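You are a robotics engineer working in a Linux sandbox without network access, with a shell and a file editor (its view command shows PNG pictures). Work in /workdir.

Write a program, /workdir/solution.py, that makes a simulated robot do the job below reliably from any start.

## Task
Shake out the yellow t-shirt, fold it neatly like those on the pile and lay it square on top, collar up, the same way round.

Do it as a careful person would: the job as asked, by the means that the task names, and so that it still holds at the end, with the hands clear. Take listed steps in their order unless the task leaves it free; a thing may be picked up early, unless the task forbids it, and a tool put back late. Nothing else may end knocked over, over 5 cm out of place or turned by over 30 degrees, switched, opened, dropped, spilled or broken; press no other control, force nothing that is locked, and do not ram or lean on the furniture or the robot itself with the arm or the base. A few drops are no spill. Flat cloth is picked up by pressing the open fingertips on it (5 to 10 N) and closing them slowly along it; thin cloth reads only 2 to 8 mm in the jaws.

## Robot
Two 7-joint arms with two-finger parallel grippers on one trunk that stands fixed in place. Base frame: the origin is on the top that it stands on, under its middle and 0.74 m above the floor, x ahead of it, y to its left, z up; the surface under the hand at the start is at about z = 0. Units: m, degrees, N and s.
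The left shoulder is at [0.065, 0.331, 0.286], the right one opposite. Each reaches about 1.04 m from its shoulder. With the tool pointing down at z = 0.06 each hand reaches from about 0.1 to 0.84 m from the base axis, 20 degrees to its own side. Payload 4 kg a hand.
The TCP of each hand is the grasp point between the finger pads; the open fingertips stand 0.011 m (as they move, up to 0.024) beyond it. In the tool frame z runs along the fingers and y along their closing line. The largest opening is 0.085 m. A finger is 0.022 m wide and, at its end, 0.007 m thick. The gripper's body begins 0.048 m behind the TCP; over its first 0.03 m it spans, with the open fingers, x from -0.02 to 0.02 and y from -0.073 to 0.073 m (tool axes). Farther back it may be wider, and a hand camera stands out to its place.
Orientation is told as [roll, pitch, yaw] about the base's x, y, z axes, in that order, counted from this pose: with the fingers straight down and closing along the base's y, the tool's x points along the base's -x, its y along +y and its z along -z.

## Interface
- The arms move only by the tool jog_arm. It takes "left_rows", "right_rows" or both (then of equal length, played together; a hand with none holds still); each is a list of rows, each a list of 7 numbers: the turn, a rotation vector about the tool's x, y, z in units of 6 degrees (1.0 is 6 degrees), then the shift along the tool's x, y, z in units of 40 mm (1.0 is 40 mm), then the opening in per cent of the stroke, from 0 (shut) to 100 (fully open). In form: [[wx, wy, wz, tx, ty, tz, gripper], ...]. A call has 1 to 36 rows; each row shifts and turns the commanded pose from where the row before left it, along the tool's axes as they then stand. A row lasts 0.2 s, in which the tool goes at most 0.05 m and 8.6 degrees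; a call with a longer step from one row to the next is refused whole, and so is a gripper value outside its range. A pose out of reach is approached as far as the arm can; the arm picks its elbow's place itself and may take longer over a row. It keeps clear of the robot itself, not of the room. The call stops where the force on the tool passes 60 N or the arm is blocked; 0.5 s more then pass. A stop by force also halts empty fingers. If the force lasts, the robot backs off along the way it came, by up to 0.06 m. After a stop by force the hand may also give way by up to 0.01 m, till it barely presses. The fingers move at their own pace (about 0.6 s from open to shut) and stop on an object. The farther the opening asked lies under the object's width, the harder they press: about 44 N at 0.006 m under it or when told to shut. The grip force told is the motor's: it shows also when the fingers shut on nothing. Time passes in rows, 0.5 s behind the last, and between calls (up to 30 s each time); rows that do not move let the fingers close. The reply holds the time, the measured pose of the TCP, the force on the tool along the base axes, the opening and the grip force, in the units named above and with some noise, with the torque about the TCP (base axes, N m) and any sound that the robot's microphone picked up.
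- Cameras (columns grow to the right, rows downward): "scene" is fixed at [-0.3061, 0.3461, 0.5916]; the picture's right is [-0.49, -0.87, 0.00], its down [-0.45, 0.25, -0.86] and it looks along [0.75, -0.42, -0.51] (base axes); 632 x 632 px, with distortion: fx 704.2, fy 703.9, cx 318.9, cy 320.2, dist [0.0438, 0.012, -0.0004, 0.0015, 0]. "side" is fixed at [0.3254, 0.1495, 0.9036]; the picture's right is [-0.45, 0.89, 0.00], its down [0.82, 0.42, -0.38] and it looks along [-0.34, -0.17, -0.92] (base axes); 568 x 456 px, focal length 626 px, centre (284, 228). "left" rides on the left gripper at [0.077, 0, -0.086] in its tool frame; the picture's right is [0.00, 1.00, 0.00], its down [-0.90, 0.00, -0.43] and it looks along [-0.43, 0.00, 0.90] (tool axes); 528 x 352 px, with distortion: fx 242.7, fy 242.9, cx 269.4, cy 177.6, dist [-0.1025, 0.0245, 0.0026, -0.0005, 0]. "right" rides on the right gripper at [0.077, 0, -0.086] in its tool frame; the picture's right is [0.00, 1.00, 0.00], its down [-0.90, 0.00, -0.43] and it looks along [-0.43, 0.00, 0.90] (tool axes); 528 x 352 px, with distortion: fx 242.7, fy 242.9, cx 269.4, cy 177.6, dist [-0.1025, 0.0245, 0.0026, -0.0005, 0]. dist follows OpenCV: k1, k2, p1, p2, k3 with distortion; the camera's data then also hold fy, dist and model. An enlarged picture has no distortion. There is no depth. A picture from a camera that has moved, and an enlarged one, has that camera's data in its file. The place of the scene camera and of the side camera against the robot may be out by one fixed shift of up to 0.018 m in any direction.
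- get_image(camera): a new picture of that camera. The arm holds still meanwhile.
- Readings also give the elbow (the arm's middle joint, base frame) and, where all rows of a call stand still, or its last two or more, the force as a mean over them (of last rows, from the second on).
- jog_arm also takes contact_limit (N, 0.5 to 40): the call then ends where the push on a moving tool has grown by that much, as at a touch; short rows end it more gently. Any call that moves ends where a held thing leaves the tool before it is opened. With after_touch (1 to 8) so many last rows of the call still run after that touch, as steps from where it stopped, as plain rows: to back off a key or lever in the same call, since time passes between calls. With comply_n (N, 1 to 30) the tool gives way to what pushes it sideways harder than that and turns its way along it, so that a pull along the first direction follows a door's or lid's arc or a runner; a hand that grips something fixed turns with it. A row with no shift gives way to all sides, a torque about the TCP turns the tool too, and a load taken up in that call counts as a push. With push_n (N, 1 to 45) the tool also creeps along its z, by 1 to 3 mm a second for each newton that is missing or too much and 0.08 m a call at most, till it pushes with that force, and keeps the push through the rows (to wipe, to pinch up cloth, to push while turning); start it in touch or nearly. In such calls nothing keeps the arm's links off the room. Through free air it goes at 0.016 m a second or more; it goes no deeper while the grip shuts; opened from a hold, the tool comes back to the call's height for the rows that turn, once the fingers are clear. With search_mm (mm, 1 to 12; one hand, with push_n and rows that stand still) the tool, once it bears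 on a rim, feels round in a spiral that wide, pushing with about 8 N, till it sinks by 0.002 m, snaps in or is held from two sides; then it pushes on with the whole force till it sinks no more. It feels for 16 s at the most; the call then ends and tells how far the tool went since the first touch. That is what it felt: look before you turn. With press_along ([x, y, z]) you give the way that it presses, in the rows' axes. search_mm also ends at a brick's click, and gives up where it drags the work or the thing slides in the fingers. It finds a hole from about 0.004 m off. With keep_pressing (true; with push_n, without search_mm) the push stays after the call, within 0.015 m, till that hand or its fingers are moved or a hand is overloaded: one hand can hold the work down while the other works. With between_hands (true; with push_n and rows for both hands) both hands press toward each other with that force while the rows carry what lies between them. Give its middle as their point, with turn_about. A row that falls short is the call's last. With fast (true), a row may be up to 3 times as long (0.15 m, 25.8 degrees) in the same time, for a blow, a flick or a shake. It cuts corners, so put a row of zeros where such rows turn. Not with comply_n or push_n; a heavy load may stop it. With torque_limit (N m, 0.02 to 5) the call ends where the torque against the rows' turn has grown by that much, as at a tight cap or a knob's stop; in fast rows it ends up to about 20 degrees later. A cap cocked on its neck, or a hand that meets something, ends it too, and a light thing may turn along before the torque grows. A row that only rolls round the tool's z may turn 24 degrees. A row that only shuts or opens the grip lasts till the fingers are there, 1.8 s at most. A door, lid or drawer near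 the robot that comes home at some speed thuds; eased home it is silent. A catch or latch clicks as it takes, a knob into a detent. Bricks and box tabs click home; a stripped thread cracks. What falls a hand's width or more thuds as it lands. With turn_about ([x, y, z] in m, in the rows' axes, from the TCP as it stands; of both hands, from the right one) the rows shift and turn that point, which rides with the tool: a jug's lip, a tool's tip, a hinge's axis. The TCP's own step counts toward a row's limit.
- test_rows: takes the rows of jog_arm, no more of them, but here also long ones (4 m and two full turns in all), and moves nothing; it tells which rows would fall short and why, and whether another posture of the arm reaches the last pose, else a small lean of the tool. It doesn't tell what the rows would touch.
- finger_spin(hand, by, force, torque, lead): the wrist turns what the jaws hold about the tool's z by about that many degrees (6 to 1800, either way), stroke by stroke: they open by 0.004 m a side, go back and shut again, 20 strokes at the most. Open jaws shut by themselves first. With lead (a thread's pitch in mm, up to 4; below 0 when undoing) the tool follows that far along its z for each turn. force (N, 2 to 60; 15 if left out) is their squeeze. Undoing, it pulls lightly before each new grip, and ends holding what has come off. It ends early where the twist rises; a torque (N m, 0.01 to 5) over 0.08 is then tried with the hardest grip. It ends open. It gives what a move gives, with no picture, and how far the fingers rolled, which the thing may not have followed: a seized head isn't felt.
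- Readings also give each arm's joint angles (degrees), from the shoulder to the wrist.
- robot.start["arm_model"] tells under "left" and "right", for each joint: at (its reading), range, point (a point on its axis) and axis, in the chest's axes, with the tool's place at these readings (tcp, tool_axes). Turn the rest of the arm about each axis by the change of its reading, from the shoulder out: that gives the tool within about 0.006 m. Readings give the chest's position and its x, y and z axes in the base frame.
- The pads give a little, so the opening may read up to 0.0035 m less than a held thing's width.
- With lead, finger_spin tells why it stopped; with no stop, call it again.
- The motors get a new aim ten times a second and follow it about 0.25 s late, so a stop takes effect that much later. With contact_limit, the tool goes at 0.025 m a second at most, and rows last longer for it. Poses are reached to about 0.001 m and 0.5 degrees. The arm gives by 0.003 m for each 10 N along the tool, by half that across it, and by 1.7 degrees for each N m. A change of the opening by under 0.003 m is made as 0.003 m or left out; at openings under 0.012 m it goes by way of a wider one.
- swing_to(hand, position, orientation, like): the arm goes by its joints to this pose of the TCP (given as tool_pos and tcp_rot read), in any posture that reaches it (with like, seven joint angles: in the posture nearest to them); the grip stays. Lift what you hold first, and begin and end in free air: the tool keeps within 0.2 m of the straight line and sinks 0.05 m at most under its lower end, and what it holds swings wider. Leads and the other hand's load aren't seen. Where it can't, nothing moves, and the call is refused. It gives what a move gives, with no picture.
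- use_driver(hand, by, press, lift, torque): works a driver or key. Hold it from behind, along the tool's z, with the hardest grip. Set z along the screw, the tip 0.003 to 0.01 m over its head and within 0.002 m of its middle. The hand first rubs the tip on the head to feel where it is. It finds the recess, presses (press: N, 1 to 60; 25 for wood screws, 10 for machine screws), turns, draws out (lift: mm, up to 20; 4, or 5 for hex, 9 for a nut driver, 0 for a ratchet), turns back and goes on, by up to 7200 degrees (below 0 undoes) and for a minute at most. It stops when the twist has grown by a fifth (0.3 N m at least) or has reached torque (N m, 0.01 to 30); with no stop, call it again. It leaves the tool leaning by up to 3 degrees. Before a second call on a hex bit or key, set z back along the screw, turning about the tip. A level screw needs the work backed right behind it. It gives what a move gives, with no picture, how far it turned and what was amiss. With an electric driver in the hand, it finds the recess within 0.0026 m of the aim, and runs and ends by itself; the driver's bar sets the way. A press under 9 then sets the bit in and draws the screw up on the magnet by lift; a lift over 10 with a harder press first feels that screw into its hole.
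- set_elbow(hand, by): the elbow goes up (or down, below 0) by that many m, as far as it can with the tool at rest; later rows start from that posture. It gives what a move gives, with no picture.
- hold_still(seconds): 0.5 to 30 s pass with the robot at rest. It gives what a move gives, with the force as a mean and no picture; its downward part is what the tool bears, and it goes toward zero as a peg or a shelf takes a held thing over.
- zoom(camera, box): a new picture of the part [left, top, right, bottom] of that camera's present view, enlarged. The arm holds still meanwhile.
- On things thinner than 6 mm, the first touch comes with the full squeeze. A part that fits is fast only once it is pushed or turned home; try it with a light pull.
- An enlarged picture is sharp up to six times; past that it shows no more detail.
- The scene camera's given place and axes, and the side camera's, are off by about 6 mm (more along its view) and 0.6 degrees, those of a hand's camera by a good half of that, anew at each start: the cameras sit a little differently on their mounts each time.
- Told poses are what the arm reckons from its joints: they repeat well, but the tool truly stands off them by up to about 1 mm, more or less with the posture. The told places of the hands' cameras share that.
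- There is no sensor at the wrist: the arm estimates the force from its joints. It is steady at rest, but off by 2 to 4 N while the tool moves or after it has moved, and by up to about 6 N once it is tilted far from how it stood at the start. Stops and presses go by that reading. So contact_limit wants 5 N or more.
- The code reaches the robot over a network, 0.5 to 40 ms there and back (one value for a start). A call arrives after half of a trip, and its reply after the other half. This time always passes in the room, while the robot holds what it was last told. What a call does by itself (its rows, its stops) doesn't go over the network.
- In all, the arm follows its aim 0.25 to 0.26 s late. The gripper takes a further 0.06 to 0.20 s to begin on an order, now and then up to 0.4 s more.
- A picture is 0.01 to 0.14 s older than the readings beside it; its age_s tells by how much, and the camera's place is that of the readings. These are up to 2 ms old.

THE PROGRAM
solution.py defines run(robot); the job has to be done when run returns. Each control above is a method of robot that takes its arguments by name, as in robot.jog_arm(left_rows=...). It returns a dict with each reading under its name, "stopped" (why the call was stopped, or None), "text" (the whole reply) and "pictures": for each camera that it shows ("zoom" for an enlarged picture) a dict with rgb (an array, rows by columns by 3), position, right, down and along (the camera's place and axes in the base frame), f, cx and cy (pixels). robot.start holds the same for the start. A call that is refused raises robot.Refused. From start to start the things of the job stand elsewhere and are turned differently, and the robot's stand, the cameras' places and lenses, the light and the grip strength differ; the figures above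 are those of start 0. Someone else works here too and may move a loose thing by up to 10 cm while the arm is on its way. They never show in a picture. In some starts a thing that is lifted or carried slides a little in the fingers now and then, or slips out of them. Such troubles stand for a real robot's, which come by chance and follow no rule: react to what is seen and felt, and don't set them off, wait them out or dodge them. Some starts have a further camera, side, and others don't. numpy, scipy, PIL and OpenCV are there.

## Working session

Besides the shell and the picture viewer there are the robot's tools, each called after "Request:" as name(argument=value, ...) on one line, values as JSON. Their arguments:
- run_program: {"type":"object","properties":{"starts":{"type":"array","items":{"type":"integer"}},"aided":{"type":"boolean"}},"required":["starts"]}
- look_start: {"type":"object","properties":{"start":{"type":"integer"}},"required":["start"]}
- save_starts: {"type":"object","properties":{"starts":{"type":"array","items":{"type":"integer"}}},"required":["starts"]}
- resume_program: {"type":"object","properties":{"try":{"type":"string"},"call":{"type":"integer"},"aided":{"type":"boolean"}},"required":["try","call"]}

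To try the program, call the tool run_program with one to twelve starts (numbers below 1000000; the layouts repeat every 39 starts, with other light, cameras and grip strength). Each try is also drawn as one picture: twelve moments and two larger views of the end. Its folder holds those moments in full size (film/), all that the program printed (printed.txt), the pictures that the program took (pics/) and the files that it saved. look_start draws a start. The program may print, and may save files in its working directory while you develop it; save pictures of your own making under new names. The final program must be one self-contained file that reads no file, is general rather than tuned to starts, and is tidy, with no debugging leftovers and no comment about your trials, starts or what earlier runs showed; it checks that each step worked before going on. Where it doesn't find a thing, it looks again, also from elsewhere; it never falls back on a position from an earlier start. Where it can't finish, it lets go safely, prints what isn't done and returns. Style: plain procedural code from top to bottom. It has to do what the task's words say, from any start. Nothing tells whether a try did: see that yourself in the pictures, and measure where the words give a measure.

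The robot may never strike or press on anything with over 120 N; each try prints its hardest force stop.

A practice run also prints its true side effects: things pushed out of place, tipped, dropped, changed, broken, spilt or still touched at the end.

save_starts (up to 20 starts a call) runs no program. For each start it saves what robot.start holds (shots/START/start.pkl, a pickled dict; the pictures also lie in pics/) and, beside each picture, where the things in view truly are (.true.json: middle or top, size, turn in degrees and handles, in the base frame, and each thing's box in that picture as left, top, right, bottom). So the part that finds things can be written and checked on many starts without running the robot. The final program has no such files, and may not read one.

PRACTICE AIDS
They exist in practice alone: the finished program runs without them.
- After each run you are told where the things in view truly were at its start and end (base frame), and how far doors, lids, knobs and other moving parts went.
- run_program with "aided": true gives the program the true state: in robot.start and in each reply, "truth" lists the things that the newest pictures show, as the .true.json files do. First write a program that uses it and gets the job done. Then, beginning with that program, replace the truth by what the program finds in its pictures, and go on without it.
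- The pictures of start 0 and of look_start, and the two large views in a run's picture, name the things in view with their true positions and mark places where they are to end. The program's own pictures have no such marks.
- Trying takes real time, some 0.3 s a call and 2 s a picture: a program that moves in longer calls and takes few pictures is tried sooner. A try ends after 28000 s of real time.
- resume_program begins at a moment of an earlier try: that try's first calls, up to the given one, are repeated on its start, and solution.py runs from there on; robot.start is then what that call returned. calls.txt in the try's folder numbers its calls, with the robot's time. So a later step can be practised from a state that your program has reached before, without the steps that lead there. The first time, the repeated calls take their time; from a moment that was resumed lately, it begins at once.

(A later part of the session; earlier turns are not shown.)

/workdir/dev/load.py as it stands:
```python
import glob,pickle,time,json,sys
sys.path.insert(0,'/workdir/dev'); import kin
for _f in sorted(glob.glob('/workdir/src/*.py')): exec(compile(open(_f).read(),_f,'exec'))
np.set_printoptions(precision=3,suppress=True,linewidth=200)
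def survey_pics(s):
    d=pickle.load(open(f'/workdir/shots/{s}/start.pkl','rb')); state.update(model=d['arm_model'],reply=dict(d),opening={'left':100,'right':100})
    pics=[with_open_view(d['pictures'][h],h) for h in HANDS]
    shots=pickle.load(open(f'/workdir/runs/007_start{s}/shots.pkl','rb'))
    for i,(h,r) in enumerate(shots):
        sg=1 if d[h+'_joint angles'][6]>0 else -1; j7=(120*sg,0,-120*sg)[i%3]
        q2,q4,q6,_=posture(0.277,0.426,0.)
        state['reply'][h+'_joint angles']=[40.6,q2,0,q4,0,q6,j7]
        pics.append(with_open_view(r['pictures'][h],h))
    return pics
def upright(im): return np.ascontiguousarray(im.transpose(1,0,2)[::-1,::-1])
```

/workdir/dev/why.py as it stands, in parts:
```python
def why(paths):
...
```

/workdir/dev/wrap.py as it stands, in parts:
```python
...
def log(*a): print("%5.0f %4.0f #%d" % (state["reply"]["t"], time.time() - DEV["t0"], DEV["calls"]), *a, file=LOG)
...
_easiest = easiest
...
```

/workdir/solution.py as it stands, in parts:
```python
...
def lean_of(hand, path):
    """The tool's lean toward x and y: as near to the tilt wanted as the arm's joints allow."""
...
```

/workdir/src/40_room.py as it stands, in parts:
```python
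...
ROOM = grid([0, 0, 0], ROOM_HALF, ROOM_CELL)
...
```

```bash
cd /workdir; cat dev/wrap.py; cat dev/mock.py; cat dev/t13.py; cat dev/t8.py
```

```text
# ================================================================ DEV ONLY
import os, pickle, time, traceback
np.set_printoptions(precision=3, suppress=True, linewidth=220)
START = int(os.getcwd().split("start")[-1])
LOG = open("log.txt", "w", buffering=1)
DEV = {"n": 0, "t0": time.time(), "calls": 0, "truth": {}, "zooms": [], "limit": 560}
def log(*a): print("%5.0f %4.0f #%d" % (state["reply"]["t"], time.time() - DEV["t0"], DEV["calls"]), *a, file=LOG)
_print = print
def print(*a, **k):
    if "file" in k: return _print(*a, **k)
    log("PRINT", *a); _print(*a)
def tee(): return DEV["truth"].get("yellow t-shirt")
class Spy:
    def __init__(s, r):
        s.r = r; s.start = r.start; s.Refused = r.Refused; s.seen(r.start)
    def seen(s, rep):
        for t in rep.get("truth") or []: DEV["truth"][t["name"]] = t
    def __getattr__(s, name):
        def call(**k):
            if state["reply"]["t"] > DEV["limit"] or os.path.exists("/workdir/STOP"): raise SystemError("too long")
            try: rep = getattr(s.r, name)(**k)
            except s.Refused as e: log("REFUSED", name, e); raise
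            DEV["calls"] += 1; s.seen(rep)
            if name == "set_elbow": log("set_elbow", k["hand"])
            if rep.get("stopped") and "contact_limit" not in k: log("STOPPED", name, rep["stopped"], [(rep.get(h + "_tool_pos"), rep.get(h + "_wrist_force")) for h in HANDS])
            elif "short" in rep.get("text", "") or "thud" in rep.get("text", ""): log("TEXT", name, " | ".join(l for l in rep["text"].split("\n") if not l.startswith(("left_", "right_", "chest", "t:", "truth")))[:500], hands_text(HANDS, rep))
            return rep
        return call
def hands_text(hs=HANDS, r=None):
    if r: return " ".join("%s%s q%s" % (h[0], r.get(h + "_tool_pos"), r.get(h + "_joint angles")) for h in hs)
    r = state["reply"]
    return " ".join("%s%s F%s w%.1f/%.0f e%.2f" % (h[0], where(h)[[0, 1, 2, 5]], r[h + "_wrist_force"], 1000 * r[h + "_grip_width"], r[h + "_grip_force"], length(arm_balls(h, where(h))[3] - r[h + "_elbow"])) for h in hs)
def after(name, f):
    g = globals()[name]
    def w(*a, **k):
        out = g(*a, **k); f(out, *a, **k); return out
    globals()[name] = w
def before(name, f):
    g = globals()[name]
    def w(*a, **k):
        f(*a, **k); return g(*a, **k)
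    globals()[name] = w
def slim(ps): return [dict(p, open=np.uint8(np.minimum(p["open"], 255))) for p in ps]
def save_view(view, *a):
    DEV["n"] += 1; t = tee()
    keep = {k: state.get(k) for k in ("pile", "laid", "holds", "misses", "expected", "flat places", "opening", "model", "dice")}
    pickle.dump(dict(pictures=slim(view["pictures"]), middle=view["places"].mean((0, 1)), height=view["height"], truth=dict(DEV["truth"]), tag=DEV.get("tag"), call=DEV["calls"],
                     room={k: np.float32(state[k]) for k in ("edge", "wall", "free", "unseen")}, pile=state["pile"], keep=keep), open("view%02d.pkl" % DEV["n"], "wb"))
    log("VIEW", DEV["n"], DEV.get("tag"), len(view["pictures"]), "area %.3f" % (view["mask"].sum() * CELL ** 2), t and (np.array(t["own_corners"])[:, :2].tolist(), t["neck"], t["lies_open"], t["top_z"]))
    DEV["tag"] = "again"
after("look_at_shirt", save_view)
def tagger(name):
    def f(out, *a, **k): DEV["tag"] = name; log("DONE", name)
    after(name, f)
for _n in ("lay_in_line", "lay_by_tips", "lay_by_hem", "fold_side", "fold_hem", "stack"): tagger(_n)
after("pinch", lambda out, paths, *a, **k: log("pinched", hands_text(paths)))
after("stretch", lambda out, m: log("stretched %.3f" % out, hands_text()))
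after("find_pile", lambda out, *a: log("pile", state["pile"], {k: v for k, v in (DEV["truth"].get("folded red t-shirt") or {}).items() if k in ("centre", "yaw")}))
after("feel_pile", lambda out: log("felt", state["pile"]["height"]))
after("collar_mark", lambda out, *a: log("mark %.3f" % out))
after("sleeve_reach", lambda out, *a: log("reach", out))
after("chest_print", lambda out, *a: log("print", out))
after("swing", lambda out, h, p: state["reply"]["t"] > 45 and log("swing", h))
after("fit_shape", lambda out, v, f, l: log("fit", np.round(l, 3).tolist(), out[0], "%.3f" % out[1]))
after("sides_of", lambda out, v, f: log("sides", out.ravel(), "size", out[1] - out[0]))
after("find_hem", lambda out, v: log("hem", out and (out[0].ravel(), "%.3f" % length(out[0][0] - out[0][1]))))
after("has_moved", lambda out, *a: out and log("HAS MOVED"))
_easiest = easiest
def easiest(*a):
    try: out = _easiest(*a)
    except NoRoom: log("NO ROOM", traceback.extract_stack()[-2].name); raise
    log("plan", traceback.extract_stack()[-2].name, pose_costs(out[1]).round(2)); return out
before("check_hold", lambda hands, *a: all(holds(h, *a) for h in hands) or log("NOT HELD", hands_text(hands)))
before("release", lambda hands, *a, **k: log("release", hands_text(hands)))
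before("let_go", lambda: log("let go", hands_text()))
_move = move
def move(*steps, **k):
    _move(*steps, **k)
    if len(steps) == 9: log("closed", hands_text(steps[0]))
def restore(path):
    d = pickle.load(open(path, "rb")); state.update(d["room"]); state.update(d["keep"]); state["unseen"] = state["unseen"] > 0
    for p in d["pictures"]: p["open"] = np.float32(p["open"])
    places = grid([*d["middle"], 0], 0.45, CELL); colours, _, outline, mask = shirt_patch(d["pictures"], places, d["height"], 7)
    return {"pictures": d["pictures"], "places": places, "colours": colours, "mask": mask, "height": d["height"], "outline": places[outline[:, 1], outline[:, 0]], "depth": depth_inside(mask, CELL), "area": mask.sum() * CELL ** 2}
_run = run
def run(robot):
    state["reply"] = robot.start
    try: (globals().get("dev_run") or _run)(Spy(robot))
    except BaseException as e:
        log("CRASH", traceback.format_exc()); _print("CRASH", repr(e))
    log("TRUTH", tee()); log("END")
# kinematic mock with a crude renderer and scripted cloth: catches crashes and reach errors without the simulator
import sys,os,pickle,json,time,numpy as np,cv2
sys.path.insert(0,'/workdir/dev'); import kin
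from scipy.spatial.transform import Rotation as Rot
PILES={3:(-0.16,-0.23,-45),9:(-0.16,-0.5,-45),27:(-0.28,-0.04,-90),23:(0.97,0.047,90),30:(0.87,0.047,90),28:(0.613,-0.335,45)}
SHAPE=np.array([[0,.17],[.27,.17],[.28,.22],[.365,.265],[.43,.16],[.468,.05],[.468,-.05],[.43,-.16],[.365,-.265],[.28,-.22],[.27,-.17],[0,-.17]])
class Robot:
    class Refused(Exception): pass
    def __init__(s,st,g):
        s.G=g; s.start=pickle.load(open(f'/workdir/shots/{st}/start.pkl','rb')); s.M=s.start['arm_model']; s.t=0; s.awake=0
        T={t['name']:t for c in ('left','right','scene') for t in json.load(open(f'/workdir/shots/{st}/pics/000_{c}.true.json'))['things']}
        r=T.get('folded red t-shirt'); s.P=np.array(PILES.get(st) or (*r['centre'][:2],r['yaw']+90),float)
        c=np.array(T['yellow t-shirt']['centre'][:2]); s.poly=c+0.1*g['unit'](np.arange(0,360,30)); s.own=np.tile(c,(4,1)); s.neck=c; s.z=0.02
        s.q={h:np.array(s.start[h+'_joint angles']) for h in s.M}; s.g={h:0.085 for h in s.M}
        s.c={h:kin.fk(s.M[h],s.q[h])[:2] for h in s.M}; s.rays={}; s.cam={h:s.start['pictures'][h] for h in s.M}
        s.start=dict(s.rep(),arm_model=s.M,pictures={h:s.render(h) for h in s.M})
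    def render(s,h):
        G=s.G; p=dict(s.cam[h]); c,R=s.c[h]; a=np.arctan2(.43,.9); C=np.array([[0,1,0],[-np.cos(a),0,-np.sin(a)],[-np.sin(a),0,np.cos(a)]])@R.T
        p.update(position=c+R@[0.077,0,-0.086],right=C[0],down=C[1],along=C[2])
        if h not in s.rays:
            uv=np.float32(np.indices((352,528))[::-1].reshape(2,-1).T); K=np.array([[p['f'],0,p['cx']],[0,p['fy'],p['cy']],[0,0,1]])
            s.rays[h]=np.c_[cv2.undistortPoints(uv[:,None],K,np.array(p['dist']))[:,0],np.ones(len(uv))]
        d=s.rays[h]@C; d[:,2]=np.minimum(d[:,2],-1e-3)
        hit=lambda z:p['position'][:2]+d[:,:2]*((z-p['position'][2])/d[:,2])[:,None]
        L=G['local'](s.P,hit(0)); im=np.tile(np.uint8([110,65,35]),(len(d),1)); im[L[:,0]>0.4]=(150,130,105)
        im[(L[:,0]<0.386)&(L[:,0]>-0.44)&(L[:,1]<0.99)&(L[:,1]>-0.31)]=(80,100,125)
        L=G['local'](s.P,hit(0.055)); m=(np.abs(L[:,0])<0.114)&(np.abs(L[:,1])<0.102); im[m]=(150,60,50); im[m&(np.abs(np.hypot(L[:,0]-0.105,L[:,1])-0.055)<0.003)]=(135,54,45)
        M=cv2.fillPoly(np.zeros((1300,1300),np.uint8),[np.int32((s.poly+1.3)/0.002)],1); k=np.clip((hit(s.z)+1.3)/0.002,0,1299).astype(int); im[M[k[:,1],k[:,0]]>0]=(190,135,35)
        p['rgb']=im.reshape(352,528,3); return p
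    def truth(s): return [dict(name='yellow t-shirt',own_corners=np.c_[s.own,np.zeros(4)].round(3).tolist(),neck=[*s.neck.round(3),0],lies_open=0,top_z=0)]
    def rep(s):
        r={'t':round(s.t,1),'text':'','stopped':None,'chest position':[0,0,0.2858],'truth':s.truth()}
        for h in s.M:
            p,R,pts,_=kin.fk(s.M[h],s.q[h]); r[h+'_tool_pos']=p.tolist(); r[h+'_tcp_rot']=Rot.from_matrix(R@kin.R0).as_euler('xyz',degrees=True).tolist()
            r[h+'_joint angles']=s.q[h].tolist(); r[h+'_grip_width']=max(s.g[h],0.007); r[h+'_elbow']=pts[3].tolist(); r[h+'_wrist_force']=0; r[h+'_grip_force']=0
        return r
    def jog_arm(s,left_rows=None,right_rows=None,fast=False,**kw):
        R_={h:r for h,r in (('left',left_rows),('right',right_rows)) if r is not None}; n=len(next(iter(R_.values()))); assert 1<=n<=36 and all(len(r)==n for r in R_.values()); stop=None; said=set()
        if 'contact_limit' in kw: n=1; stop='touch'; R_={h:[[*((0.3 if len(R_)==2 else 1)*np.array(r[0][:6])),r[0][6]]] for h,r in R_.items()}
        for i in range(n):
            for h,rows in R_.items():
                p,R=s.c[h]; w=np.array(rows[i]); k=3 if fast else 1
                assert np.linalg.norm(w[:3])*6<=8.6*k and np.linalg.norm(w[3:6])*0.04<=0.05*k and 0<=w[6]<=100,w
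                p=p+R@w[3:6]*0.04; R=R@Rot.from_rotvec(w[:3]*6,degrees=True).as_matrix(); q=s.q[h].copy(); q[[2,4]]*=0.85
                s.q[h],e=kin.ik(s.M[h],q,p,R); s.g[h]=w[6]*0.00085; s.c[h]=(p,R)
                if e>0.004 and h not in said: print('MOCK short',s.t,h,p.round(2),s.q[h].round()); said.add(h)
            G=s.G; A={}
            for h in s.M:
                p,R,pts,_=kin.fk(s.M[h],s.q[h]); A[h]=np.vstack([np.linspace(pts[1],pts[3],5),np.linspace(pts[3],pts[5],4),np.linspace(pts[5],p-0.08*R[:,2],4),p+R@[0.07,0,-0.086],p+R@[0.06,0,-0.17]])
                wall=0.40-G['local'](s.P,A[h][3:,:2])[:,0].max()-0.045; post=G['gap_to_line'](A[h],np.array([-0.035,0,0.1]),np.array([-0.15,0,0.85])).min()-0.07
                if min(wall,post)<0.015 and 'w' not in said: print('MOCK wall/post',s.t,h,round(wall,3),round(post,3),p.round(2)); said.add('w')
            gap=np.linalg.norm(A['left'][:,None]-A['right'],axis=-1).min()-0.095
            if gap<-0.02 and 'a' not in said: print('MOCK arms',s.t,round(gap,3),s.c['left'][0].round(2),s.c['right'][0].round(2),np.unravel_index(np.linalg.norm(A['left'][:,None]-A['right'],axis=-1).argmin(),(15,15)),s.q['left'].round(),s.q['right'].round()); said.add('a')
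        if 'push_n' in kw:
            for h in R_:
                p,R=s.c[h]; p=p-[0,0,0.009]; s.c[h]=(p,R); s.q[h]=kin.ik(s.M[h],s.q[h],p,R)[0]
        s.t+=0.5+0.2*n
        if min(s.g.values())==0: s.awake+=0.5+0.2*n
        return dict(s.rep(),stopped=stop)
    def swing_to(s,hand,position,orientation,like):
        R=Rot.from_euler('xyz',orientation,degrees=True).as_matrix()@kin.R0
        s.q[hand],e=kin.ik(s.M[hand],like,np.array(position),R); s.c[hand]=(np.array(position),R); s.t+=5
        if e>0.004 or np.abs(s.q[hand]-like).max()>15: 0 and print('MOCK swing',hand,position,e,s.q[hand].round(),np.round(like))
        return s.rep()
    def get_image(s,camera): return {'pictures':{camera:s.render(camera if camera in s.M else 'left')},'truth':s.truth()}
    def zoom(s,camera,box): p=s.render(camera); return {'pictures':{'zoom':p}}
    def hold_still(s,seconds): return s.rep()
    def set_elbow(s,hand,by): print('MOCK elbow',s.t,hand); return s.rep()
def script(g,R):
    placed,st=g['placed'],g['state']; rel=g['release']; S={'n':0,'hem':None,'front':False}
    def release(hands,onward,*a,**k):
        import inspect; names=[f.function for f in inspect.stack()]; P=np.array([g['where'](h)[:2] for h in hands]); fr=np.r_[P.mean(0),g['bearing'](-np.array(onward))]; R.z=0.004
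        if 'lay_in_line' in names:
            R.poly=placed(fr,[[-.02,0],[.2,.06],[.48,0],[.2,-.06]]); S['hem']=None
        elif 'lay_by_tips' in names:
            S['tips']=S.get('tips',0)+1
            if S['tips']==1: R.poly=placed(fr,[[-.01,.27],[.1,.12],[.3,-.2],[.2,-.2],[-.01,-.27]]); S['hem']=None
            else: R.poly=placed(fr,[[-.03,.25],[.1,.17],[.36,.17],[.36,-.17],[.1,-.17],[-.03,-.25]]); S['hem']=(placed(fr,[[.36,-.17],[.36,.17]]),np.r_[placed(fr,[[.36,0]])[0],fr[2]+180])
        elif 'lay_by_hem' in names:
            S['f']=fr=np.r_[placed(fr,[[-0.03,0]])[0],fr[2]]; R.poly=placed(fr,SHAPE); S['hem']=(placed(fr,[[0,.17],[0,-.17]]),fr); S['n']=0
        elif 'fold_over' in names:
            L=g['local'](S['f'],R.poly); S['n']+=1; mid=g['local'](S['f'],P.mean(0)+np.array(onward)*-9)
            if S['n']<3: L[:,1]=np.minimum(L[:,1],.103) if mid[1]>0 else np.maximum(L[:,1],-.103)
            else: L[:,0]=np.maximum(L[:,0],.22)
            R.poly=placed(S['f'],L)
        else:
            R.poly=placed(fr,[[-.03,.1],[.21,.1],[.21,-.1],[-.03,-.1]]); R.z=0.075; S['front']=True; print('placed',len(hands),'hands',g['local'](R.P,R.poly).round(3).tolist())
        rel(hands,onward,*a,**k)
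    g['release']=release; g['find_hem']=lambda v:S['hem']; g['chest_print']=lambda v:placed(R.P,[[-0.06,0]])[0] if S['front'] else None
if __name__=='__main__':
  src=open('/workdir/solution.py').read()
  for st in map(int,sys.argv[1:]):
    os.makedirs(f'/tmp/mock_start{st}',exist_ok=True); os.chdir(f'/tmp/mock_start{st}'); t=time.time(); print('== start',st)
    g={}; exec(compile(src,'/workdir/solution.py','exec'),g); R=Robot(st,g); script(g,R); g['run'](R); print('sim time',round(R.t),'holding',round(R.awake),'real',round(time.time()-t))
# carry and stroke plans on the true hard layouts
exec(open('/workdir/dev/t3.py').read().split("if __name__")[0]); exec(open('/workdir/dev/why.py').read())
LAY.update({22:(0.297,-0.42,0),9:(-0.16,-0.5,-45),23:(0.97,0.047,90),30:(0.82,0.047,90)})
state['holds']=[]; state['dice']=np.random.default_rng(0); np.set_printoptions(precision=2)
go_to=lambda paths,c=0:print('   stroke',why(paths),[(p[[1,-2]][:,[0,1,2]].ravel(),lean_of(h,p[[1,-2]]).round().ravel()) for h,p in paths.items()]); move=lambda *a,**k:0
sides_of=lambda v,f:np.array([[0.215,-0.105],[0.459,0.105]]) if abs(wrapped(f[2]-v[2]))<90 else np.array([[-0.459,-0.105],[-0.215,0.105]])
for s in map(int,sys.argv[1:]):
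    true_room(LAY[s]); state['pile']['size']=np.array([0.232,0.208]); t=time.time(); frames,cost=flat_places(); print(s,'%.0f s'%(time.time()-t))
    way=frames[:,2]%360//30; best=sorted([np.flatnonzero(way==w)[cost[way==w].argmin()] for w in set(way)],key=lambda n:cost[n])[:3]
    for n in best:
        f=frames[n]; print('  frame',f,'%.2f'%cost[n])
        for hold in (BY_CLOSED_END,BY_COLLAR):
            try: paths=carry_plan(f,f,hold)
            except NoRoom: print('    no room',len(hold['grips'])); continue
            print('   ',why(paths))
            for h,p in paths.items(): print('      roll',np.sum(lean_of(h,p)*unit(p[:,5]),-1).round().astype(int).tolist(),'pitch',np.sum(lean_of(h,p)*unit(p[:,5]+90),-1).round().astype(int).tolist())
            break
    if len(paths)==1 or s==23:
        try: smooth_out()
        except NoRoom: print('   no room to stroke')
exec(open('/workdir/dev/t3.py').read().split("if __name__")[0]); exec(open('/workdir/dev/why.py').read())
state['holds']=[]; ROOM_LIMIT=9
for s,f in ((0,[0.109,0.234,-63.47]),(0,[0.294,-0.097,119.7]),(0,[0.14,0.234,-61.5]),(12,[0.097,0.299,-62.453]),(12,[0.126,-0.211,70.752])):
    true_room(LAY[s]); state['pile']['size']=np.array([0.232,0.208]); f=np.array(f); print(s,f)
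    grips=[(placed(f,[[BITE,sd]])[0],f[2]) for sd in (0.15,-0.15)]
    print('  lay',why(easiest([laying(f[None],*grips[::o],o,0.3,LENGTH-BITE,EDGE_SLOPE) for o in (1,-1)])[1]))
    for (a,b),lay in [(side_fold([[0.022, sd * HALF_WIDTH], [0.35,0.21*sd]], sd),0.014) for sd in (1,-1)]+[(hem_fold(0,-0.1,0.1),0.022)]:
        print('  fold',why(easiest(share_out(folding(f[None],a,b,lay)))[1]))
        print('     single',[why(easiest(share_out([p]))[1]) for p in folding(f[None],a,b,lay)])
    g=np.r_[placed(f,[[0.215+PARCEL_BITE,0]])[0],f[2]]
    print('  carry',why(easiest(sum(map(share_out,carrying(g[None],0.24)),[]))[1]))
```

```bash
cd /workdir; cat src/*.py dev/wrap.py > solution.py; (timeout 500 python3 dev/mock.py 3 23 0 > /tmp/m1.txt 2>&1 &); timeout 500 python3 dev/mock.py 9 27 12 > /tmp/m2.txt 2>&1; sleep 20; cat /tmp/m1.txt /tmp/m2.txt | cut -c1-220; cat dev/t3.py | head -30; cat dev/why.py
```

```text
== start 3
MOCK wall/post 211.49999999999997 right 0.107 0.01 [-0.   -0.16  0.27]
MOCK wall/post 221.69999999999996 right 0.103 0.013 [-0.02 -0.17  0.27]
placed 1 hands [[0.087, -0.1], [-0.153, -0.1], [-0.153, 0.1], [0.087, 0.1]]
MOCK wall/post 483.00000000000006 left 0.302 0.003 [-0.01  0.01  0.23]
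MOCK wall/post 486.30000000000007 left 0.273 0.01 [-0.17 -0.19  0.15]
MOCK wall/post 490.4000000000001 left 0.186 -0.012 [-0.15 -0.37  0.22]
MOCK wall/post 494.1000000000001 right 0.131 0.006 [-0.01 -0.17  0.22]
not done: the shirt does not lie square on the pile
CRASH SystemError('too long')
sim time 565 holding 192 real 61
== start 23
MOCK arms 529.2999999999993 -0.037 [0.36 0.07 0.35] [ 0.35 -0.03  0.33] (np.int64(13), np.int64(13)) [ 40.   5.  -2.  94.   2.  72. -27.] [49. 14.  5. 86. -3. 79. -1.]
CRASH SystemError('too long')
sim time 562 holding 240 real 112
== start 0
CRASH SystemError('too long')
sim time 564 holding 194 real 118
== start 9
MOCK wall/post 389.29999999999995 left 0.463 0.012 [-0.1  -0.21  0.15]
MOCK wall/post 392.59999999999997 left 0.463 0.01 [-0.1  -0.21  0.15]
MOCK wall/post 400.9 left 0.463 0.004 [-0.1  -0.21  0.11]
CRASH SystemError('too long')
sim time 560 holding 162 real 91
== start 27
MOCK wall/post 30 right 0.014 0.104 [ 0.12 -0.12  0.44]
MOCK wall/post 46.9 right 0.15 0.015 [-0.26  0.01  0.42]
MOCK wall/post 167.69999999999996 right 0.167 0.014 [-0.06  0.08  0.27]
MOCK wall/post 171.59999999999997 right 0.068 0.009 [-0.02 -0.17  0.23]
MOCK wall/post 229.49999999999994 left 0.477 0.014 [-0.02  0.18  0.34]
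MOCK wall/post 312.19999999999993 right 0.093 0.013 [ 0.02 -0.16  0.21]
MOCK wall/post 319.69999999999993 right 0.074 0.014 [-0.02 -0.18  0.23]
MOCK wall/post 323.8999999999999 right 0.06 0.014 [ 0.   -0.17  0.24]
MOCK wall/post 346.5999999999999 right 0.077 0.013 [ 0.02 -0.16  0.22]
MOCK wall/post 354.2999999999999 right 0.071 0.011 [-0.   -0.17  0.23]
MOCK wall/post 358.4999999999999 right 0.053 0.015 [-0.01 -0.17  0.24]
MOCK wall/post 389.9999999999999 right 0.015 0.047 [-0.01 -0.17  0.36]
MOCK wall/post 401.19999999999993 right 0.055 0.001 [-0.16 -0.13  0.41]
MOCK wall/post 409.49999999999994 right 0.013 0.154 [ 0.09 -0.16  0.34]
placed 1 hands [[0.09, -0.1], [-0.15, -0.1], [-0.15, 0.1], [0.09, 0.1]]
MOCK wall/post 458.50000000000006 right 0.072 0.012 [-0.   -0.17  0.22]
MOCK wall/post 477.10000000000014 right 0.073 0.01 [-0.02 -0.17  0.22]
MOCK wall/post 511.8000000000002 left 0.478 0.013 [-0.08  0.15  0.23]
not done: the shirt does not lie square on the pile
CRASH SystemError('too long')
sim time 562 holding 167 real 63
== start 12
MOCK wall/post 381.5999999999995 left 0.003 0.277 [0.35 0.12 0.05]
CRASH SystemError('too long')
sim time 560 holding 226 real 132
# planner on true layouts
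exec(open('/workdir/dev/load.py').read())
LAY={0:(0.472,-0.264,45),2:(0.297,-0.37,0),4:(0.347,-0.27,0),19:(0.297,-0.27,0),5:(0.613,-0.405,45),7:(0.542,-0.335,45),12:(0.436,-0.158,45),16:(0.613,-0.335,45),17:(0.542,-0.405,45),18:(0.72,0.047,90),3:(-0.16,-0.23,-45),27:(-0.28,-0.04,-90)}
def true_room(P):
    P=np.array(P,float); L=local(P,ROOM)
    state['edge']=np.minimum.reduce([0.386-L[...,0],L[...,0]+0.44,0.99-L[...,1],L[...,1]+0.31]); state['wall']=0.386-L[...,0]
    state["free"] = np.min([state["edge"]] + [length(ROOM - foot) - 0.05 for foot in FOOT.values()]+ [gap_to_line(ROOM, np.array([0.0, 0.0]), np.array([-0.1, 0.0])) - 0.05], 0)
    state['pile']=dict(frame=P,size=np.array([0.228,0.205]),height=0.054)
SHAPE=np.array([[0,.17],[.25,.17],[.24,.21],[.32,.26],[.39,.16],[.43,.06],[.43,-.06],[.39,-.16],[.32,-.26],[.24,-.21],[.25,-.17],[0,-.17]])
def canvas():
    pts=grid([0.3,0,0],0.65,0.003); im=np.zeros(pts.shape[:2]+(3,),np.uint8); im[read_map('free',pts)>0]=(90,110,140); im[beyond_box(state['pile']['frame'],state['pile']['size'],pts)<0]=(200,60,60)
    return im,lambda p:np.int32((p-pts[0,0])/0.003)
if __name__=='__main__':
  ims=[]
  for s,P in LAY.items():
    true_room(P); t=time.time(); frames,cost=flat_places(); t1=time.time()-t
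    im,px=canvas(); out=[]
    for side,col in ((1,(255,255,0)),(-1,(0,255,0))):
        ac=across_of(unit(frames[:,2]+90*side))
        w=laying(frames,[(np.array([0.35,0.15]),0.),(np.array([0.35,-0.15]),0.)],ac,0.3,0.41)
        w={h:p[:,3:] for h,p in w.items()}
        c,n,paths=easiest([w],cost); out.append((round(c,3),round(cost[n],3),frames[n]))
        cv2.polylines(im,[px(placed(frames[n],SHAPE))],True,col,1)
    print(s,len(frames),'best fold cost',cost[0].round(3),frames[0],out,round(t1,1),round(time.time()-t,1))
    im=upright(im); cv2.putText(im,str(s),(5,25),0,0.8,(255,255,255),2); ims.append(im)
  cv2.imwrite('v/a.png',np.vstack([np.hstack(ims[i:i+4]) for i in (0,4,8)])[:,:,::-1])
def why(paths):
    out=[]
    for hand,path in paths.items():
        balls,twist=arm_balls(hand,path),np.abs(twist_of(hand,path)); sh,el,wr,tip=(balls[...,n,:] for n in (0,3,6,-1))
        bend=np.degrees(np.arccos(np.clip(np.sum(direction(wr-el)*direction(tip-wr),-1),-1,1)))
        room=np.concatenate([read_map("wall",balls[...,2:7,:2]),read_map("edge",balls[...,7:,:2])],-1)-(BALL_RADII+WANDER)[2:]
        feet=tuple((joined(FOOT[a],0.0),joined(FOOT[a],0.33),0.05 if a==hand else 0.07) for a in HANDS)
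        gaps=np.array([gap_to_line(balls[...,4:,:],s,e)-r-BALL_RADII[4:] for s,e,r in POST+feet]).min(-1)
        pile=state['pile']
        parts={'lim':8*limits(length(wr-sh),bend),'twist':0.004*over(twist-150),'wall':tight(room.min(-1)),'post':tight(gaps[:4].min(0)),'feet':tight(gaps[4:].min(0)),'lean':0.0005*length(lean_of(hand,path))*(path[...,2]<0.01),
               'pile':5*over(0.055-beyond_box(pile["frame"],pile["size"],path[...,:2]))*(path[...,2]<pile["height"])}
        out+=['%s.%s[%d]=%.2f'%(hand[0],k,v.argmax(),v.max()) for k,v in parts.items() if v.max()>0.015]
        out+=['%s@%s'%(hand[0],path[0,:2].round(2))]
    if len(paths)==2:
        c=clash(paths['left'],paths['right'])
        if c.max()>0.015: out.append('clash[%d]=%.2f'%(c.argmax(),c.max()))
    return ' '.join(out)
```

```bash
cd /workdir; for s in 0 23 9; do echo == $s; grep -E "DONE|NO ROOM|PRINT|plan lay_by_hem|plan fold|plan carry" /tmp/mock_start$s/log.txt | cut -c1-150; done
```

```text
== 0
   79   33 #34 DONE lay_in_line
  103   36 #44 DONE lay_in_line
  114   42 #49 NO ROOM lay_by_tips
  141   44 #59 DONE lay_in_line
  160   50 #66 NO ROOM lay_by_tips
  194   53 #77 DONE lay_in_line
  205   59 #82 NO ROOM lay_by_tips
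  232   61 #92 DONE lay_in_line
  251   67 #99 NO ROOM lay_by_tips
  285   69 #110 DONE lay_in_line
  303   75 #117 NO ROOM lay_by_tips
  338   77 #128 DONE lay_in_line
  356   83 #135 NO ROOM lay_by_tips
  395   85 #147 DONE lay_in_line
  403   92 #155 NO ROOM lay_by_tips
  437   94 #167 DONE lay_in_line
  445  100 #173 NO ROOM lay_by_tips
  466  102 #181 DONE lay_in_line
  473  108 #187 NO ROOM lay_by_tips
  498  111 #196 DONE lay_in_line
  507  116 #204 NO ROOM lay_by_tips
  540  118 #216 DONE lay_in_line
== 23
   86   36 #45 DONE lay_in_line
  117   39 #60 DONE lay_in_line
  139   45 #71 DONE lay_by_tips
  152   48 #77 NO ROOM lay_by_tips
  173   52 #86 DONE lay_by_tips
  178   54 #90 NO ROOM lay_by_hem
  197   57 #99 DONE lay_by_tips
  201   59 #103 NO ROOM lay_by_hem
  220   62 #112 DONE lay_by_tips
  231   64 #117 NO ROOM lay_by_hem
  255   67 #127 DONE lay_by_tips
  263   69 #132 NO ROOM lay_by_hem
  282   73 #141 DONE lay_by_tips
  294   75 #148 NO ROOM lay_by_hem
  314   78 #157 DONE lay_by_tips
  318   80 #161 NO ROOM lay_by_hem
  337   83 #170 DONE lay_by_tips
  347   85 #175 NO ROOM lay_by_hem
  381   87 #187 DONE lay_by_tips
  410   90 #201 DONE lay_in_line
  458   98 #226 DONE lay_by_tips
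  466   99 #232 NO ROOM lay_by_hem
  486  102 #241 DONE lay_by_tips
  492  104 #245 NO ROOM lay_by_hem
  521  107 #256 DONE lay_by_tips
  529  109 #262 plan lay_by_hem [0.01 0.01 0.   0.01 0.   0.   0.   0.   0.   0.   0.  ]
  551  110 #272 DONE lay_by_hem
  559  112 #278 plan fold_over [0.01 0.01 0.01 0.   0.   0.01 0.01 0.01 0.01]
== 9
   80   33 #36 DONE lay_in_line
  104   35 #46 DONE lay_in_line
  107   40 #48 NO ROOM lay_by_tips
  152   42 #62 DONE lay_in_line
  171   49 #70 NO ROOM lay_by_tips
  205   51 #81 DONE lay_in_line
  237   57 #93 NO ROOM lay_by_tips
  277   59 #105 DONE lay_in_line
  309   65 #117 NO ROOM lay_by_tips
  354   67 #130 DONE lay_in_line
  418   74 #154 DONE lay_by_tips
  455   79 #171 DONE lay_by_tips
  469   81 #178 NO ROOM lay_by_hem
  469   84 #178 NO ROOM lay_by_tips
  505   87 #190 DONE lay_by_tips
  516   90 #198 plan lay_by_hem [0.01 0.   0.   0.   0.   0.   0.   0.   0.01 0.01 0.02]
  552   90 #211 DONE lay_by_hem
```

```bash
cd /workdir; ls old old/src_023; diff <(cat old/src_023/20_arms.py) src/20_arms.py | head -120
```

```text
old:
60_handle.py
70_fold.py
src_013
src_015
src_023
src_030

old/src_023:
10_head.py
20_arms.py
30_see.py
40_room.py
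50_shirt.py
60_handle.py
70_fold.py
36,37c36,37
< BALL_RADII = np.r_[0.05, 0.05, 0.05, 0.055, 0.047, 0.047, 0.05, HAND_BALLS[:, 3]]
< WANDER = np.r_[0.01, 0.015, 0.025, 0.035, 0.025, 0.015, 0.01, np.zeros(8)]  # more room, as the arm picks its elbow's place
---
> BALL_RADII = np.r_[0.05, 0.05, 0.05, 0.055, 0.045, 0.042, 0.047, HAND_BALLS[:, 3]]
> WANDER = np.r_[0.01, 0.015, 0.025, 0.035, 0.027, 0.02, 0.013, np.zeros(8)]  # more room, as the arm picks its elbow's place
98c98,100
<     fore, camera, jaws = wrist - shoulder - upper, joined(-unit(path[..., 5]), 0.0), joined(unit(path[..., 5] + 90), 0.0)
---
>     fore, halfway = wrist - shoulder - upper, direction(back + [0, 0, 1])
>     level = joined(unit(np.stack([path[..., 5] + 180, path[..., 5] + 90])), 0.0)
>     camera, jaws = level - 2 * np.sum(level * halfway, -1, keepdims=True) * halfway
110c112
<     """Cost of each pose of one arm: joint limits, walls, the table's edges, the pile, the post and the arms' feet."""
---
>     """Cost of each pose of one arm: joint limits, walls, the table and its edges, the pile, the post and the arms' feet."""
116,118c118
<     lean = lean_of(hand, path)
<     cost += 0.0005 * length(lean) * (path[..., 2] < 0.01) + ASKEW * length(along_jaws(path, lean - path[..., 3:5]))
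<     cost += 0.01 * over(length(along_jaws(path, lean)) - 11)
---
>     cost += 0.0005 * length(lean_of(hand, path)) * (path[..., 2] < 0.01)
120a121
>     below = balls[..., 9:14, 2]
123c124,127
<         cost += 5 * over(0.055 - beyond_box(pile["frame"], pile["size"], path[..., :2])) * (path[..., 2] < pile["height"])
---
>         beside = beyond_box(pile["frame"], pile["size"], balls[..., 9:, :2])
>         cost += 5 * over(0.055 - beside[..., -1]) * (path[..., 2] < pile["height"])
>         below = np.minimum(below, np.hypot(over(beside[..., :-1]), below - pile["height"]))
>     cost += 5 * over(0.008 + BALL_RADII[9:14] - below).max(-1)
140,141c144,152
< def nudged(path, first, nudges):
<     """The path tilted by each of the nudges (across and along the jaws), and what it costs to be so far off the first."""
---
> def off_tilt(hand, path, first):
>     """Cost of leaning off the tilt that was first wanted, above all where that lifts one finger off the table."""
>     off = lean_of(hand, path) - first[..., 3:5]
>     askew = length(along_jaws(path, off))
>     return 6e-4 * length(off) + 0.0027 * askew + 0.02 * over(askew - 7)
> 
> 
> def nudged(path, nudges):
>     """The path tilted by each of the nudges, across and along the jaws."""
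145,146c156
<     added = (tried - first)[..., 3:5]
<     return tried, 3e-4 * length(added) + ASKEW * length(along_jaws(tried, added))
---
>     return tried
155,156c165,166
<         tried, cost = nudged(way, way, np.array([[0, 0], [-12, 0], [12, 0], [0, -9], [0, 9]]))
<         choices[hand].append((way, np.float32(arm_balls(hand, tried)), cost + strain(hand, tried)))
---
>         tried = nudged(way, [(0, 0), (-12, 0), (12, 0), (0, -7), (0, 7)])
>         choices[hand].append((way, np.float32(arm_balls(hand, tried)), strain(hand, tried) + off_tilt(hand, tried, way)))
172c182
<         tried, cost = nudged(paths[hand], first[hand], lattice([0, -3, 3], [0, -3, 3]))
---
>         tried = nudged(paths[hand], lattice([0, -3, 3], [0, -3, 3]))
173a184
>         cost = pose_costs({**paths, hand: tried}) + off_tilt(hand, tried, first[hand])
175c186
<         paths[hand] = tried[(cost + pose_costs({**paths, hand: tried})).argmin(0), np.arange(tried.shape[1])]
---
>         paths[hand] = tried[cost.argmin(0), np.arange(tried.shape[1])]
203,204c214,215
<     for _, more, number, paths in sorted(plans, key=lambda plan: plan[0])[:6]:
<         paths = eased(paths)
---
>     for _, more, number, first in sorted(plans, key=lambda plan: plan[0])[:6]:
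>         paths = eased(first)
205a217
>         cost[::2] += np.max([off_tilt(hand, paths[hand], first[hand]) for hand in paths], 0)
307a320,322
> PULLS = np.array([0, 0.08, 0.2, 0.5, 0.55])  # how far an arm may draw in on its way
> 
> 
314c329
<     for pull, rise in ((0, 0), (0.08, 0), (0.2, 0), (0.5, 0.45)):
---
>     for pull, rise in zip(PULLS, (0, 0, 0, 0, 0.45)):
316c331
<         drawn = np.maximum(reach - pull * middle, np.minimum(reach, 0.16 if rise else 0.22))
---
>         drawn = np.maximum(reach - pull * middle, np.minimum(reach, 0.25 - 0.16 * pull))
319c334,335
<         ways.append((way, 0.02 * pull))
---
>         way[:, 3:5] -= (0 if rise else 200) * over(np.minimum(reach, 0.25) - drawn)[:, None] * unit(azimuth)
>         ways.append(way)
329c345
<             *(arcs(hand, starts[hand], goals[hand], clear) for hand in HANDS), timings):
---
>             *(zip(arcs(hand, starts[hand], goals[hand], clear), 0.02 * PULLS) for hand in HANDS), timings):
```

```bash
cd /workdir; ls runs | grep -E "^023" ; for d in runs/023_*; do echo $d $(grep -c "NO ROOM" $d/log.txt) $(grep -E "DONE" $d/log.txt | awk '{print $5}' | sed 's/lay_in_line/L/;s/lay_by_tips/T/;s/lay_by_hem/H/;s/fold_side/s/;s/fold_hem/h/;s/stack/K/' | tr -d '\n') $(grep "NO ROOM" $d/log.txt | awk '{print $6}' | tr '\n' ' '); done
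```

```text
023_start108
023_start80
023_start82
023_start83
023_start85
023_start86
023_start88
023_start89
023_start91
023_start94
023_start95
023_start96
runs/023_start108 1 LLLTTHsshK lay_by_tips
runs/023_start80 0 LLTHTHTHss
runs/023_start82 0 LLTHTHsshK
runs/023_start83 2 LLTTHTTT lay_by_hem lay_by_hem
runs/023_start85 2 LLTTHsshK lay_by_tips lay_by_tips
runs/023_start86 1 LLTTHTHTH lay_by_tips
runs/023_start88 0 LLLTLLTTTH
runs/023_start89 2 LLTHTTTTT lay_by_hem lay_by_hem
runs/023_start91 0 LLTHTHsshK
runs/023_start94 0 LLTTHsshK
runs/023_start95 0 LLTTHsshK
runs/023_start96 0 LLTTHsshK
```

```bash
cd /workdir; cat > dev/wrap_why.py <<'EOF'
exec(open('/workdir/dev/why.py').read())
_easiest2 = easiest
def easiest(*a):
    global ROOM_LIMIT
    try: return _easiest2(*a)
    except NoRoom:
        ROOM_LIMIT, keep = 9, ROOM_LIMIT
        n, p = _easiest(*a); ROOM_LIMIT = keep
        log("WHY", traceback.extract_stack()[-2].name, why(p), "leans", [lean_of(h, q[0]).round() for h, q in p.items()], "want", [q[0, 3:6].round() for h, q in p.items()])
        raise
EOF
sed -i "s#src=open('/workdir/solution.py').read()#src=open(os.environ.get('SOL','/workdir/solution.py')).read()#; s#/tmp/mock_start{st}#/tmp/{os.environ.get(\"TAG\",\"mock\")}_start{st}#g" dev/mock.py
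sed -i 's/np.array(\[-0.035,0,0.1\]),np.array(\[-0.15,0,0.85\])).min()-0.07/np.array([-0.005,0,0.1]),np.array([-0.128,0,0.64])).min()-0.065/' dev/mock.py
cat src/*.py dev/wrap.py dev/wrap_why.py | sed 's/"limit": 560/"limit": 330/' > /tmp/new.py; cat old/src_023/*.py dev/wrap.py | sed 's/"limit": 560/"limit": 330/' > /tmp/old.py
(SOL=/tmp/old.py TAG=old timeout 500 python3 dev/mock.py 0 23 9 > /tmp/m1.txt 2>&1 &); SOL=/tmp/new.py timeout 500 python3 dev/mock.py 0 23 9 > /tmp/m2.txt 2>&1; sleep 5
for t in old mock; do for s in 0 23 9; do echo == $t $s; grep -E "DONE|NO ROOM|PRINT|WHY" /tmp/${t}_start$s/log.txt | cut -c1-250; done; done
```

```text
== old 0
   79   30 #34 DONE lay_in_line
  117   33 #49 DONE lay_in_line
  128   38 #54 NO ROOM lay_by_tips
  156   40 #64 DONE lay_in_line
  166   45 #69 NO ROOM lay_by_tips
  194   47 #79 DONE lay_in_line
  205   52 #84 NO ROOM lay_by_tips
  232   54 #94 DONE lay_in_line
  244   60 #99 NO ROOM lay_by_tips
  280   62 #111 DONE lay_in_line
  291   67 #116 NO ROOM lay_by_tips
  319   69 #126 DONE lay_in_line
== old 23
   97   34 #53 DONE lay_in_line
  126   36 #65 DONE lay_in_line
  153   42 #78 DONE lay_by_tips
  181   46 #93 DONE lay_by_tips
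  218   48 #111 DONE lay_by_hem
  236   50 #122 DONE fold_side
  254   52 #132 DONE fold_side
  276   53 #143 DONE fold_hem
  286   55 #151 NO ROOM stack
  286   55 #151 PRINT trying again: the arms have no room for the next step
  299   57 #160 NO ROOM stack
  299   57 #160 PRINT trying again: the arms have no room for the next step
  308   59 #168 NO ROOM stack
  308   59 #168 PRINT trying again: the arms have no room for the next step
  317   60 #176 NO ROOM stack
  317   60 #176 PRINT trying again: the arms have no room for the next step
  326   61 #184 NO ROOM stack
  326   61 #184 PRINT trying again: the arms have no room for the next step
== old 9
   80   30 #36 DONE lay_in_line
  104   32 #46 DONE lay_in_line
  150   37 #62 DONE lay_by_tips
  168   41 #70 NO ROOM lay_by_tips
  203   45 #82 DONE lay_by_tips
  238   47 #98 DONE lay_by_hem
  272   50 #114 DONE fold_side
  297   52 #125 DONE fold_side
  316   53 #134 DONE fold_hem
== mock 0
   79   34 #34 DONE lay_in_line
  103   36 #44 DONE lay_in_line
  114   42 #49 NO ROOM easiest
  114   46 #49 WHY lay_by_tips l.wall[10]=0.12 l.post[4]=0.14 l@[0.38 0.12] r@[ 0.72 -0.17] leans [array([0., 0.]), array([0., 0.])] want [array([  0.,   0., 143.]), array([   0.,    0., -218.])]
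  141   47 #59 DONE lay_in_line
  160   53 #66 NO ROOM easiest
  160   58 #66 WHY lay_by_tips l.post[6]=0.06 l@[0.36 0.13] r@[ 0.7  -0.15] leans [array([0., 0.]), array([0., 0.])] want [array([  0.,   0., 141.]), array([   0.,    0., -223.])]
  194   60 #77 DONE lay_in_line
  205   65 #82 NO ROOM easiest
  205   70 #82 WHY lay_by_tips l.post[6]=0.07 l@[0.38 0.12] r@[ 0.72 -0.17] leans [array([0., 0.]), array([0., 0.])] want [array([  0.,   0., 143.]), array([   0.,    0., -217.])]
  232   72 #92 DONE lay_in_line
  251   78 #99 NO ROOM easiest
  251   83 #99 WHY lay_by_tips l.post[5]=0.02 l@[0.36 0.13] r@[ 0.7  -0.15] leans [array([0., 0.]), array([0., 0.])] want [array([  0.,   0., 141.]), array([   0.,    0., -223.])]
  285   85 #110 DONE lay_in_line
  303   91 #117 NO ROOM easiest
  303   95 #117 WHY lay_by_tips l.wall[10]=0.12 l.post[4]=0.13 l@[0.36 0.13] r@[ 0.7  -0.15] leans [array([0., 0.]), array([0., 0.])] want [array([  0.,   0., 144.]), array([   0.,    0., -223.])]
== mock 23
   86   38 #45 DONE lay_in_line
  117   41 #60 DONE lay_in_line
  139   47 #71 DONE lay_by_tips
  152   50 #77 NO ROOM easiest
  152   53 #77 WHY lay_by_tips l@[0.35 0.25] r.wall[10]=0.08 r@[ 0.63 -0.18] leans [array([0., 0.]), array([0., 0.])] want [array([  0.,   0., 287.]), array([  0.,   0., -26.])]
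  173   57 #86 DONE lay_by_tips
  178   59 #90 NO ROOM easiest
  178   60 #90 WHY lay_by_hem l.wall[3]=0.08 l@[0.7  0.13] r@[ 0.7  -0.17] leans [array([-4.,  0.]), array([-4.,  0.])] want [array([-4.,  0., 90.]), array([ -4.,   0., -90.])]
  197   63 #99 DONE lay_by_tips
  201   65 #103 NO ROOM easiest
  201   66 #103 WHY lay_by_hem l.wall[3]=0.08 l@[0.74 0.17] r@[ 0.74 -0.13] leans [array([-3., -1.]), array([-2.,  3.])] want [array([-4., -1., 90.]), array([ -4.,   3., -90.])]
  220   70 #112 DONE lay_by_tips
  231   71 #117 NO ROOM easiest
  231   72 #117 WHY lay_by_hem l.wall[3]=0.08 l@[0.72 0.18] r@[ 0.72 -0.12] leans [array([-4.,  0.]), array([-4.,  0.])] want [array([-4.,  0., 90.]), array([ -4.,   0., -90.])]
  255   76 #127 DONE lay_by_tips
  263   78 #132 NO ROOM easiest
  263   79 #132 WHY lay_by_hem l.wall[3]=0.08 l@[0.72 0.15] r@[ 0.72 -0.15] leans [array([-4.,  0.]), array([-4.,  0.])] want [array([-4.,  0., 90.]), array([ -4.,   0., -90.])]
  282   83 #141 DONE lay_by_tips
  294   85 #148 NO ROOM easiest
  294   86 #148 WHY lay_by_hem l.wall[3]=0.08 l@[0.72 0.14] r@[ 0.72 -0.16] leans [array([-4.,  0.]), array([-4.,  0.])] want [array([-4.,  0., 90.]), array([ -4.,   0., -90.])]
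  314   90 #157 DONE lay_by_tips
  318   91 #161 NO ROOM easiest
  318   92 #161 WHY lay_by_hem l.wall[3]=0.08 l@[0.69 0.18] r@[ 0.75 -0.12] leans [array([-4., -1.]), array([-1.,  1.])] want [array([ -4.,  -1., 100.]), array([ -1.,   1., -80.])]
== mock 9
   80   32 #36 DONE lay_in_line
  104   34 #46 DONE lay_in_line
  107   39 #48 NO ROOM easiest
  107   43 #48 WHY lay_by_tips l@[ 0.42 -0.1 ] r@[ 0.2  -0.49] leans [array([0., 0.]), array([ 0., 10.])] want [array([ 0.,  0., 58.]), array([  3.,   6., -92.])]
  152   46 #62 DONE lay_in_line
  171   52 #70 NO ROOM easiest
  171   56 #70 WHY lay_by_tips l@[-0.19 -0.25] r.twist[4]=0.04 r@[ 0.23 -0.1 ] leans [array([6., 2.]), array([0., 0.])] want [array([  6.,   2., 200.]), array([ 0.,  0., 19.])]
  205   58 #81 DONE lay_in_line
  237   63 #93 NO ROOM easiest
  237   68 #93 WHY lay_by_tips l@[-0.19 -0.25] r.wall[4]=0.02 r@[ 0.23 -0.1 ] leans [array([6., 2.]), array([0., 0.])] want [array([  6.,   2., 198.]), array([   0.,    0., -162.])]
  277   70 #105 DONE lay_in_line
  309   76 #117 NO ROOM easiest
  309   80 #117 WHY lay_by_tips l@[-0.19 -0.25] r.twist[4]=0.03 r@[ 0.23 -0.1 ] leans [array([6., 2.]), array([0., 0.])] want [array([  6.,   2., 198.]), array([ 0.,  0., 18.])]
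```

```bash
cd /workdir; grep -l "test_rows" runs/*/calls.txt 2>/dev/null | head; ls dev; grep -h "TEXT\|STOPPED\|REFUSED" runs/*/log.txt 2>/dev/null | cut -c18-260 | sed 's/ l\[.*//' | sort | uniq -c | sort -rn | head -20
```

```text
runs/004_start2/calls.txt
runs/014_start11/calls.txt
runs/014_start24/calls.txt
runs/014_start25/calls.txt
runs/014_start26/calls.txt
runs/014_start29/calls.txt
runs/014_start4/calls.txt
b1.py
b2.py
b3.py
b4.py
b5.py
b6.py
base.py
c1.py
counter.txt
e1.py
e2.py
e3.py
e4.py
e5.py
e6.py
e7.py
ed.py
ends.py
fitik.py
geo.py
h1.py
h2.py
h3.py
h4.py
h5.py
judge.py
kin.py
load.py
mock.py
mont.py
o1.py
o10.py
o11.py
o2.py
o3.py
o4.py
o5.py
o6.py
o7.py
o8.py
o9.py
p1.py
p2.py
pics.py
s1.py
s2.py
sheet.py
sol_survey.py
t1.py
t10.py
t11.py
t12.py
t13.py
t14.py
t15.py
t2.py
t3.py
t4.py
t5.py
t6.py
t7.py
t8.py
t9.py
tops.py
variants.txt
views.py
why.py
wrap.py
wrap_why.py
     25 EFUSED swing_to it found no way there; nothing moved
      6 EXT jog_arm right hand out of reach, approached as far as the arm can: row 1 (row 1: joint 1 at its end (1 is at the shoulder); short by 0.007 m and 0.0 degrees) | right joints allow a turn about the tool's z of: [140.0, -220.0]
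      3 EXT jog_arm right hand out of reach, approached as far as the arm can: row 5 (row 5: the arm would meet the robot's body; short by 0.038 m and 1.0 degrees) | right joints allow a turn about the tool's z of: [60.0, 0.0]
      2 FUSED swing_to it found no way there; nothing moved
      2 EXT jog_arm right hand out of reach, approached as far as the arm can: row 3 (row 3: joint 4 at its end (1 is at the shoulder); short by 0.029 m and 1.0 degrees) | left joints allow a turn about the tool's z of: [200.0, -290.0] | right joints 
      2 EXT jog_arm right hand out of reach, approached as far as the arm can: row 12 (row 12: joint 4 at its end (1 is at the shoulder); short by 0.039 m and 3.0 degrees) | left joints allow a turn about the tool's z of: [220.0, -280.0] | right joint
      2 EXT jog_arm right hand out of reach, approached as far as the arm can: row 11 (row 11: joint 1 at its end (1 is at the shoulder); short by 0.007 m and 3.0 degrees) | left joints allow a turn about the tool's z of: [30.0, -320.0] | right joints
      2 EXT jog_arm right hand out of reach, approached as far as the arm can: row 11 (row 11: joint 1 at its end (1 is at the shoulder); short by 0.005 m and 2.0 degrees) | left joints allow a turn about the tool's z of: [30.0, -330.0] | right joints
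      2 EXT jog_arm right hand out of reach, approached as far as the arm can: row 1 (row 1: joint 1 at its end (1 is at the shoulder); short by 0.005 m and 0.0 degrees) | right joints allow a turn about the tool's z of: [140.0, -220.0]
      1 XT test_rows right hand would fall short: row 3 (row 3: joint 6, 7 at its end (1 is at the shoulder); short by 0.171 m and 19.0 degrees; another posture of the arm reaches the last pose) lNone qNone rNone qNone
      1 XT test_rows right hand would fall short: row 3 (row 3: joint 6, 7 at its end (1 is at the shoulder); short by 0.111 m and 68.0 degrees; another posture of the arm reaches the last pose) lNone qNone rNone qNone
      1 XT test_rows right hand would fall short: row 2, 3 (row 2: the arm would meet the robot's body; short by 0.142 m and 28.0 degrees; no clear posture reaches the last pose from here; it does with the tool turned by [29.0, -4.0, 5.0] degrees abou
      1 XT test_rows right hand would fall short: row 2, 3 (row 2: joint 7 at its end (1 is at the shoulder); short by 0.231 m and 76.0 degrees; another posture of the arm reaches the last pose) lNone qNone rNone qNone
      1 XT test_rows right hand would fall short: row 1, 2, 3 (row 1: the arm would meet the robot's body; short by 0.063 m and 17.0 degrees; no clear posture reaches the last pose from here; it does with the tool turned by [9.0, 29.0, 0.0] degrees ab
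      1 XT test_rows right hand would fall short: row 1, 2, 3 (row 1: the arm is stretched; short by 0.304 m and 40.0 degrees; no clear posture reaches the last pose from here) lNone qNone rNone qNone
      1 XT test_rows left hand would fall short: row 3 (row 3: the arm would meet the robot's body; short by 0.108 m and 15.0 degrees; no clear posture reaches the last pose from here; it does with the tool turned by [-7.0, -13.0, 0.0] degrees about t
      1 XT test_rows left hand would fall short: row 3 (row 3: the arm would meet the robot's body; short by 0.056 m and 1.0 degrees; no clear posture reaches the last pose from here) lNone qNone rNone qNone
      1 XT test_rows left hand would fall short: row 3 (row 3: the arm would meet the other arm; short by 0.042 m and 22.0 degrees; another posture of the arm reaches the last pose) | right hand would fall short: row 2, 3 (row 2: the arm would meet th
      1 XT test_rows left hand would fall short: row 3 (row 3: joint 6, 7 at its end (1 is at the shoulder); short by 0.011 m and 24.0 degrees; another posture of the arm reaches the last pose) | right hand would fall short: row 1, 2, 3 (row 1: joint 
      1 XT test_rows left hand would fall short: row 3 (row 3: joint 1, 7 at its end (1 is at the shoulder); short by 0.015 m and 3.0 degrees; another posture of the arm reaches the last pose) | right hand would fall short: row 1, 2, 3 (row 1: the arm
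```

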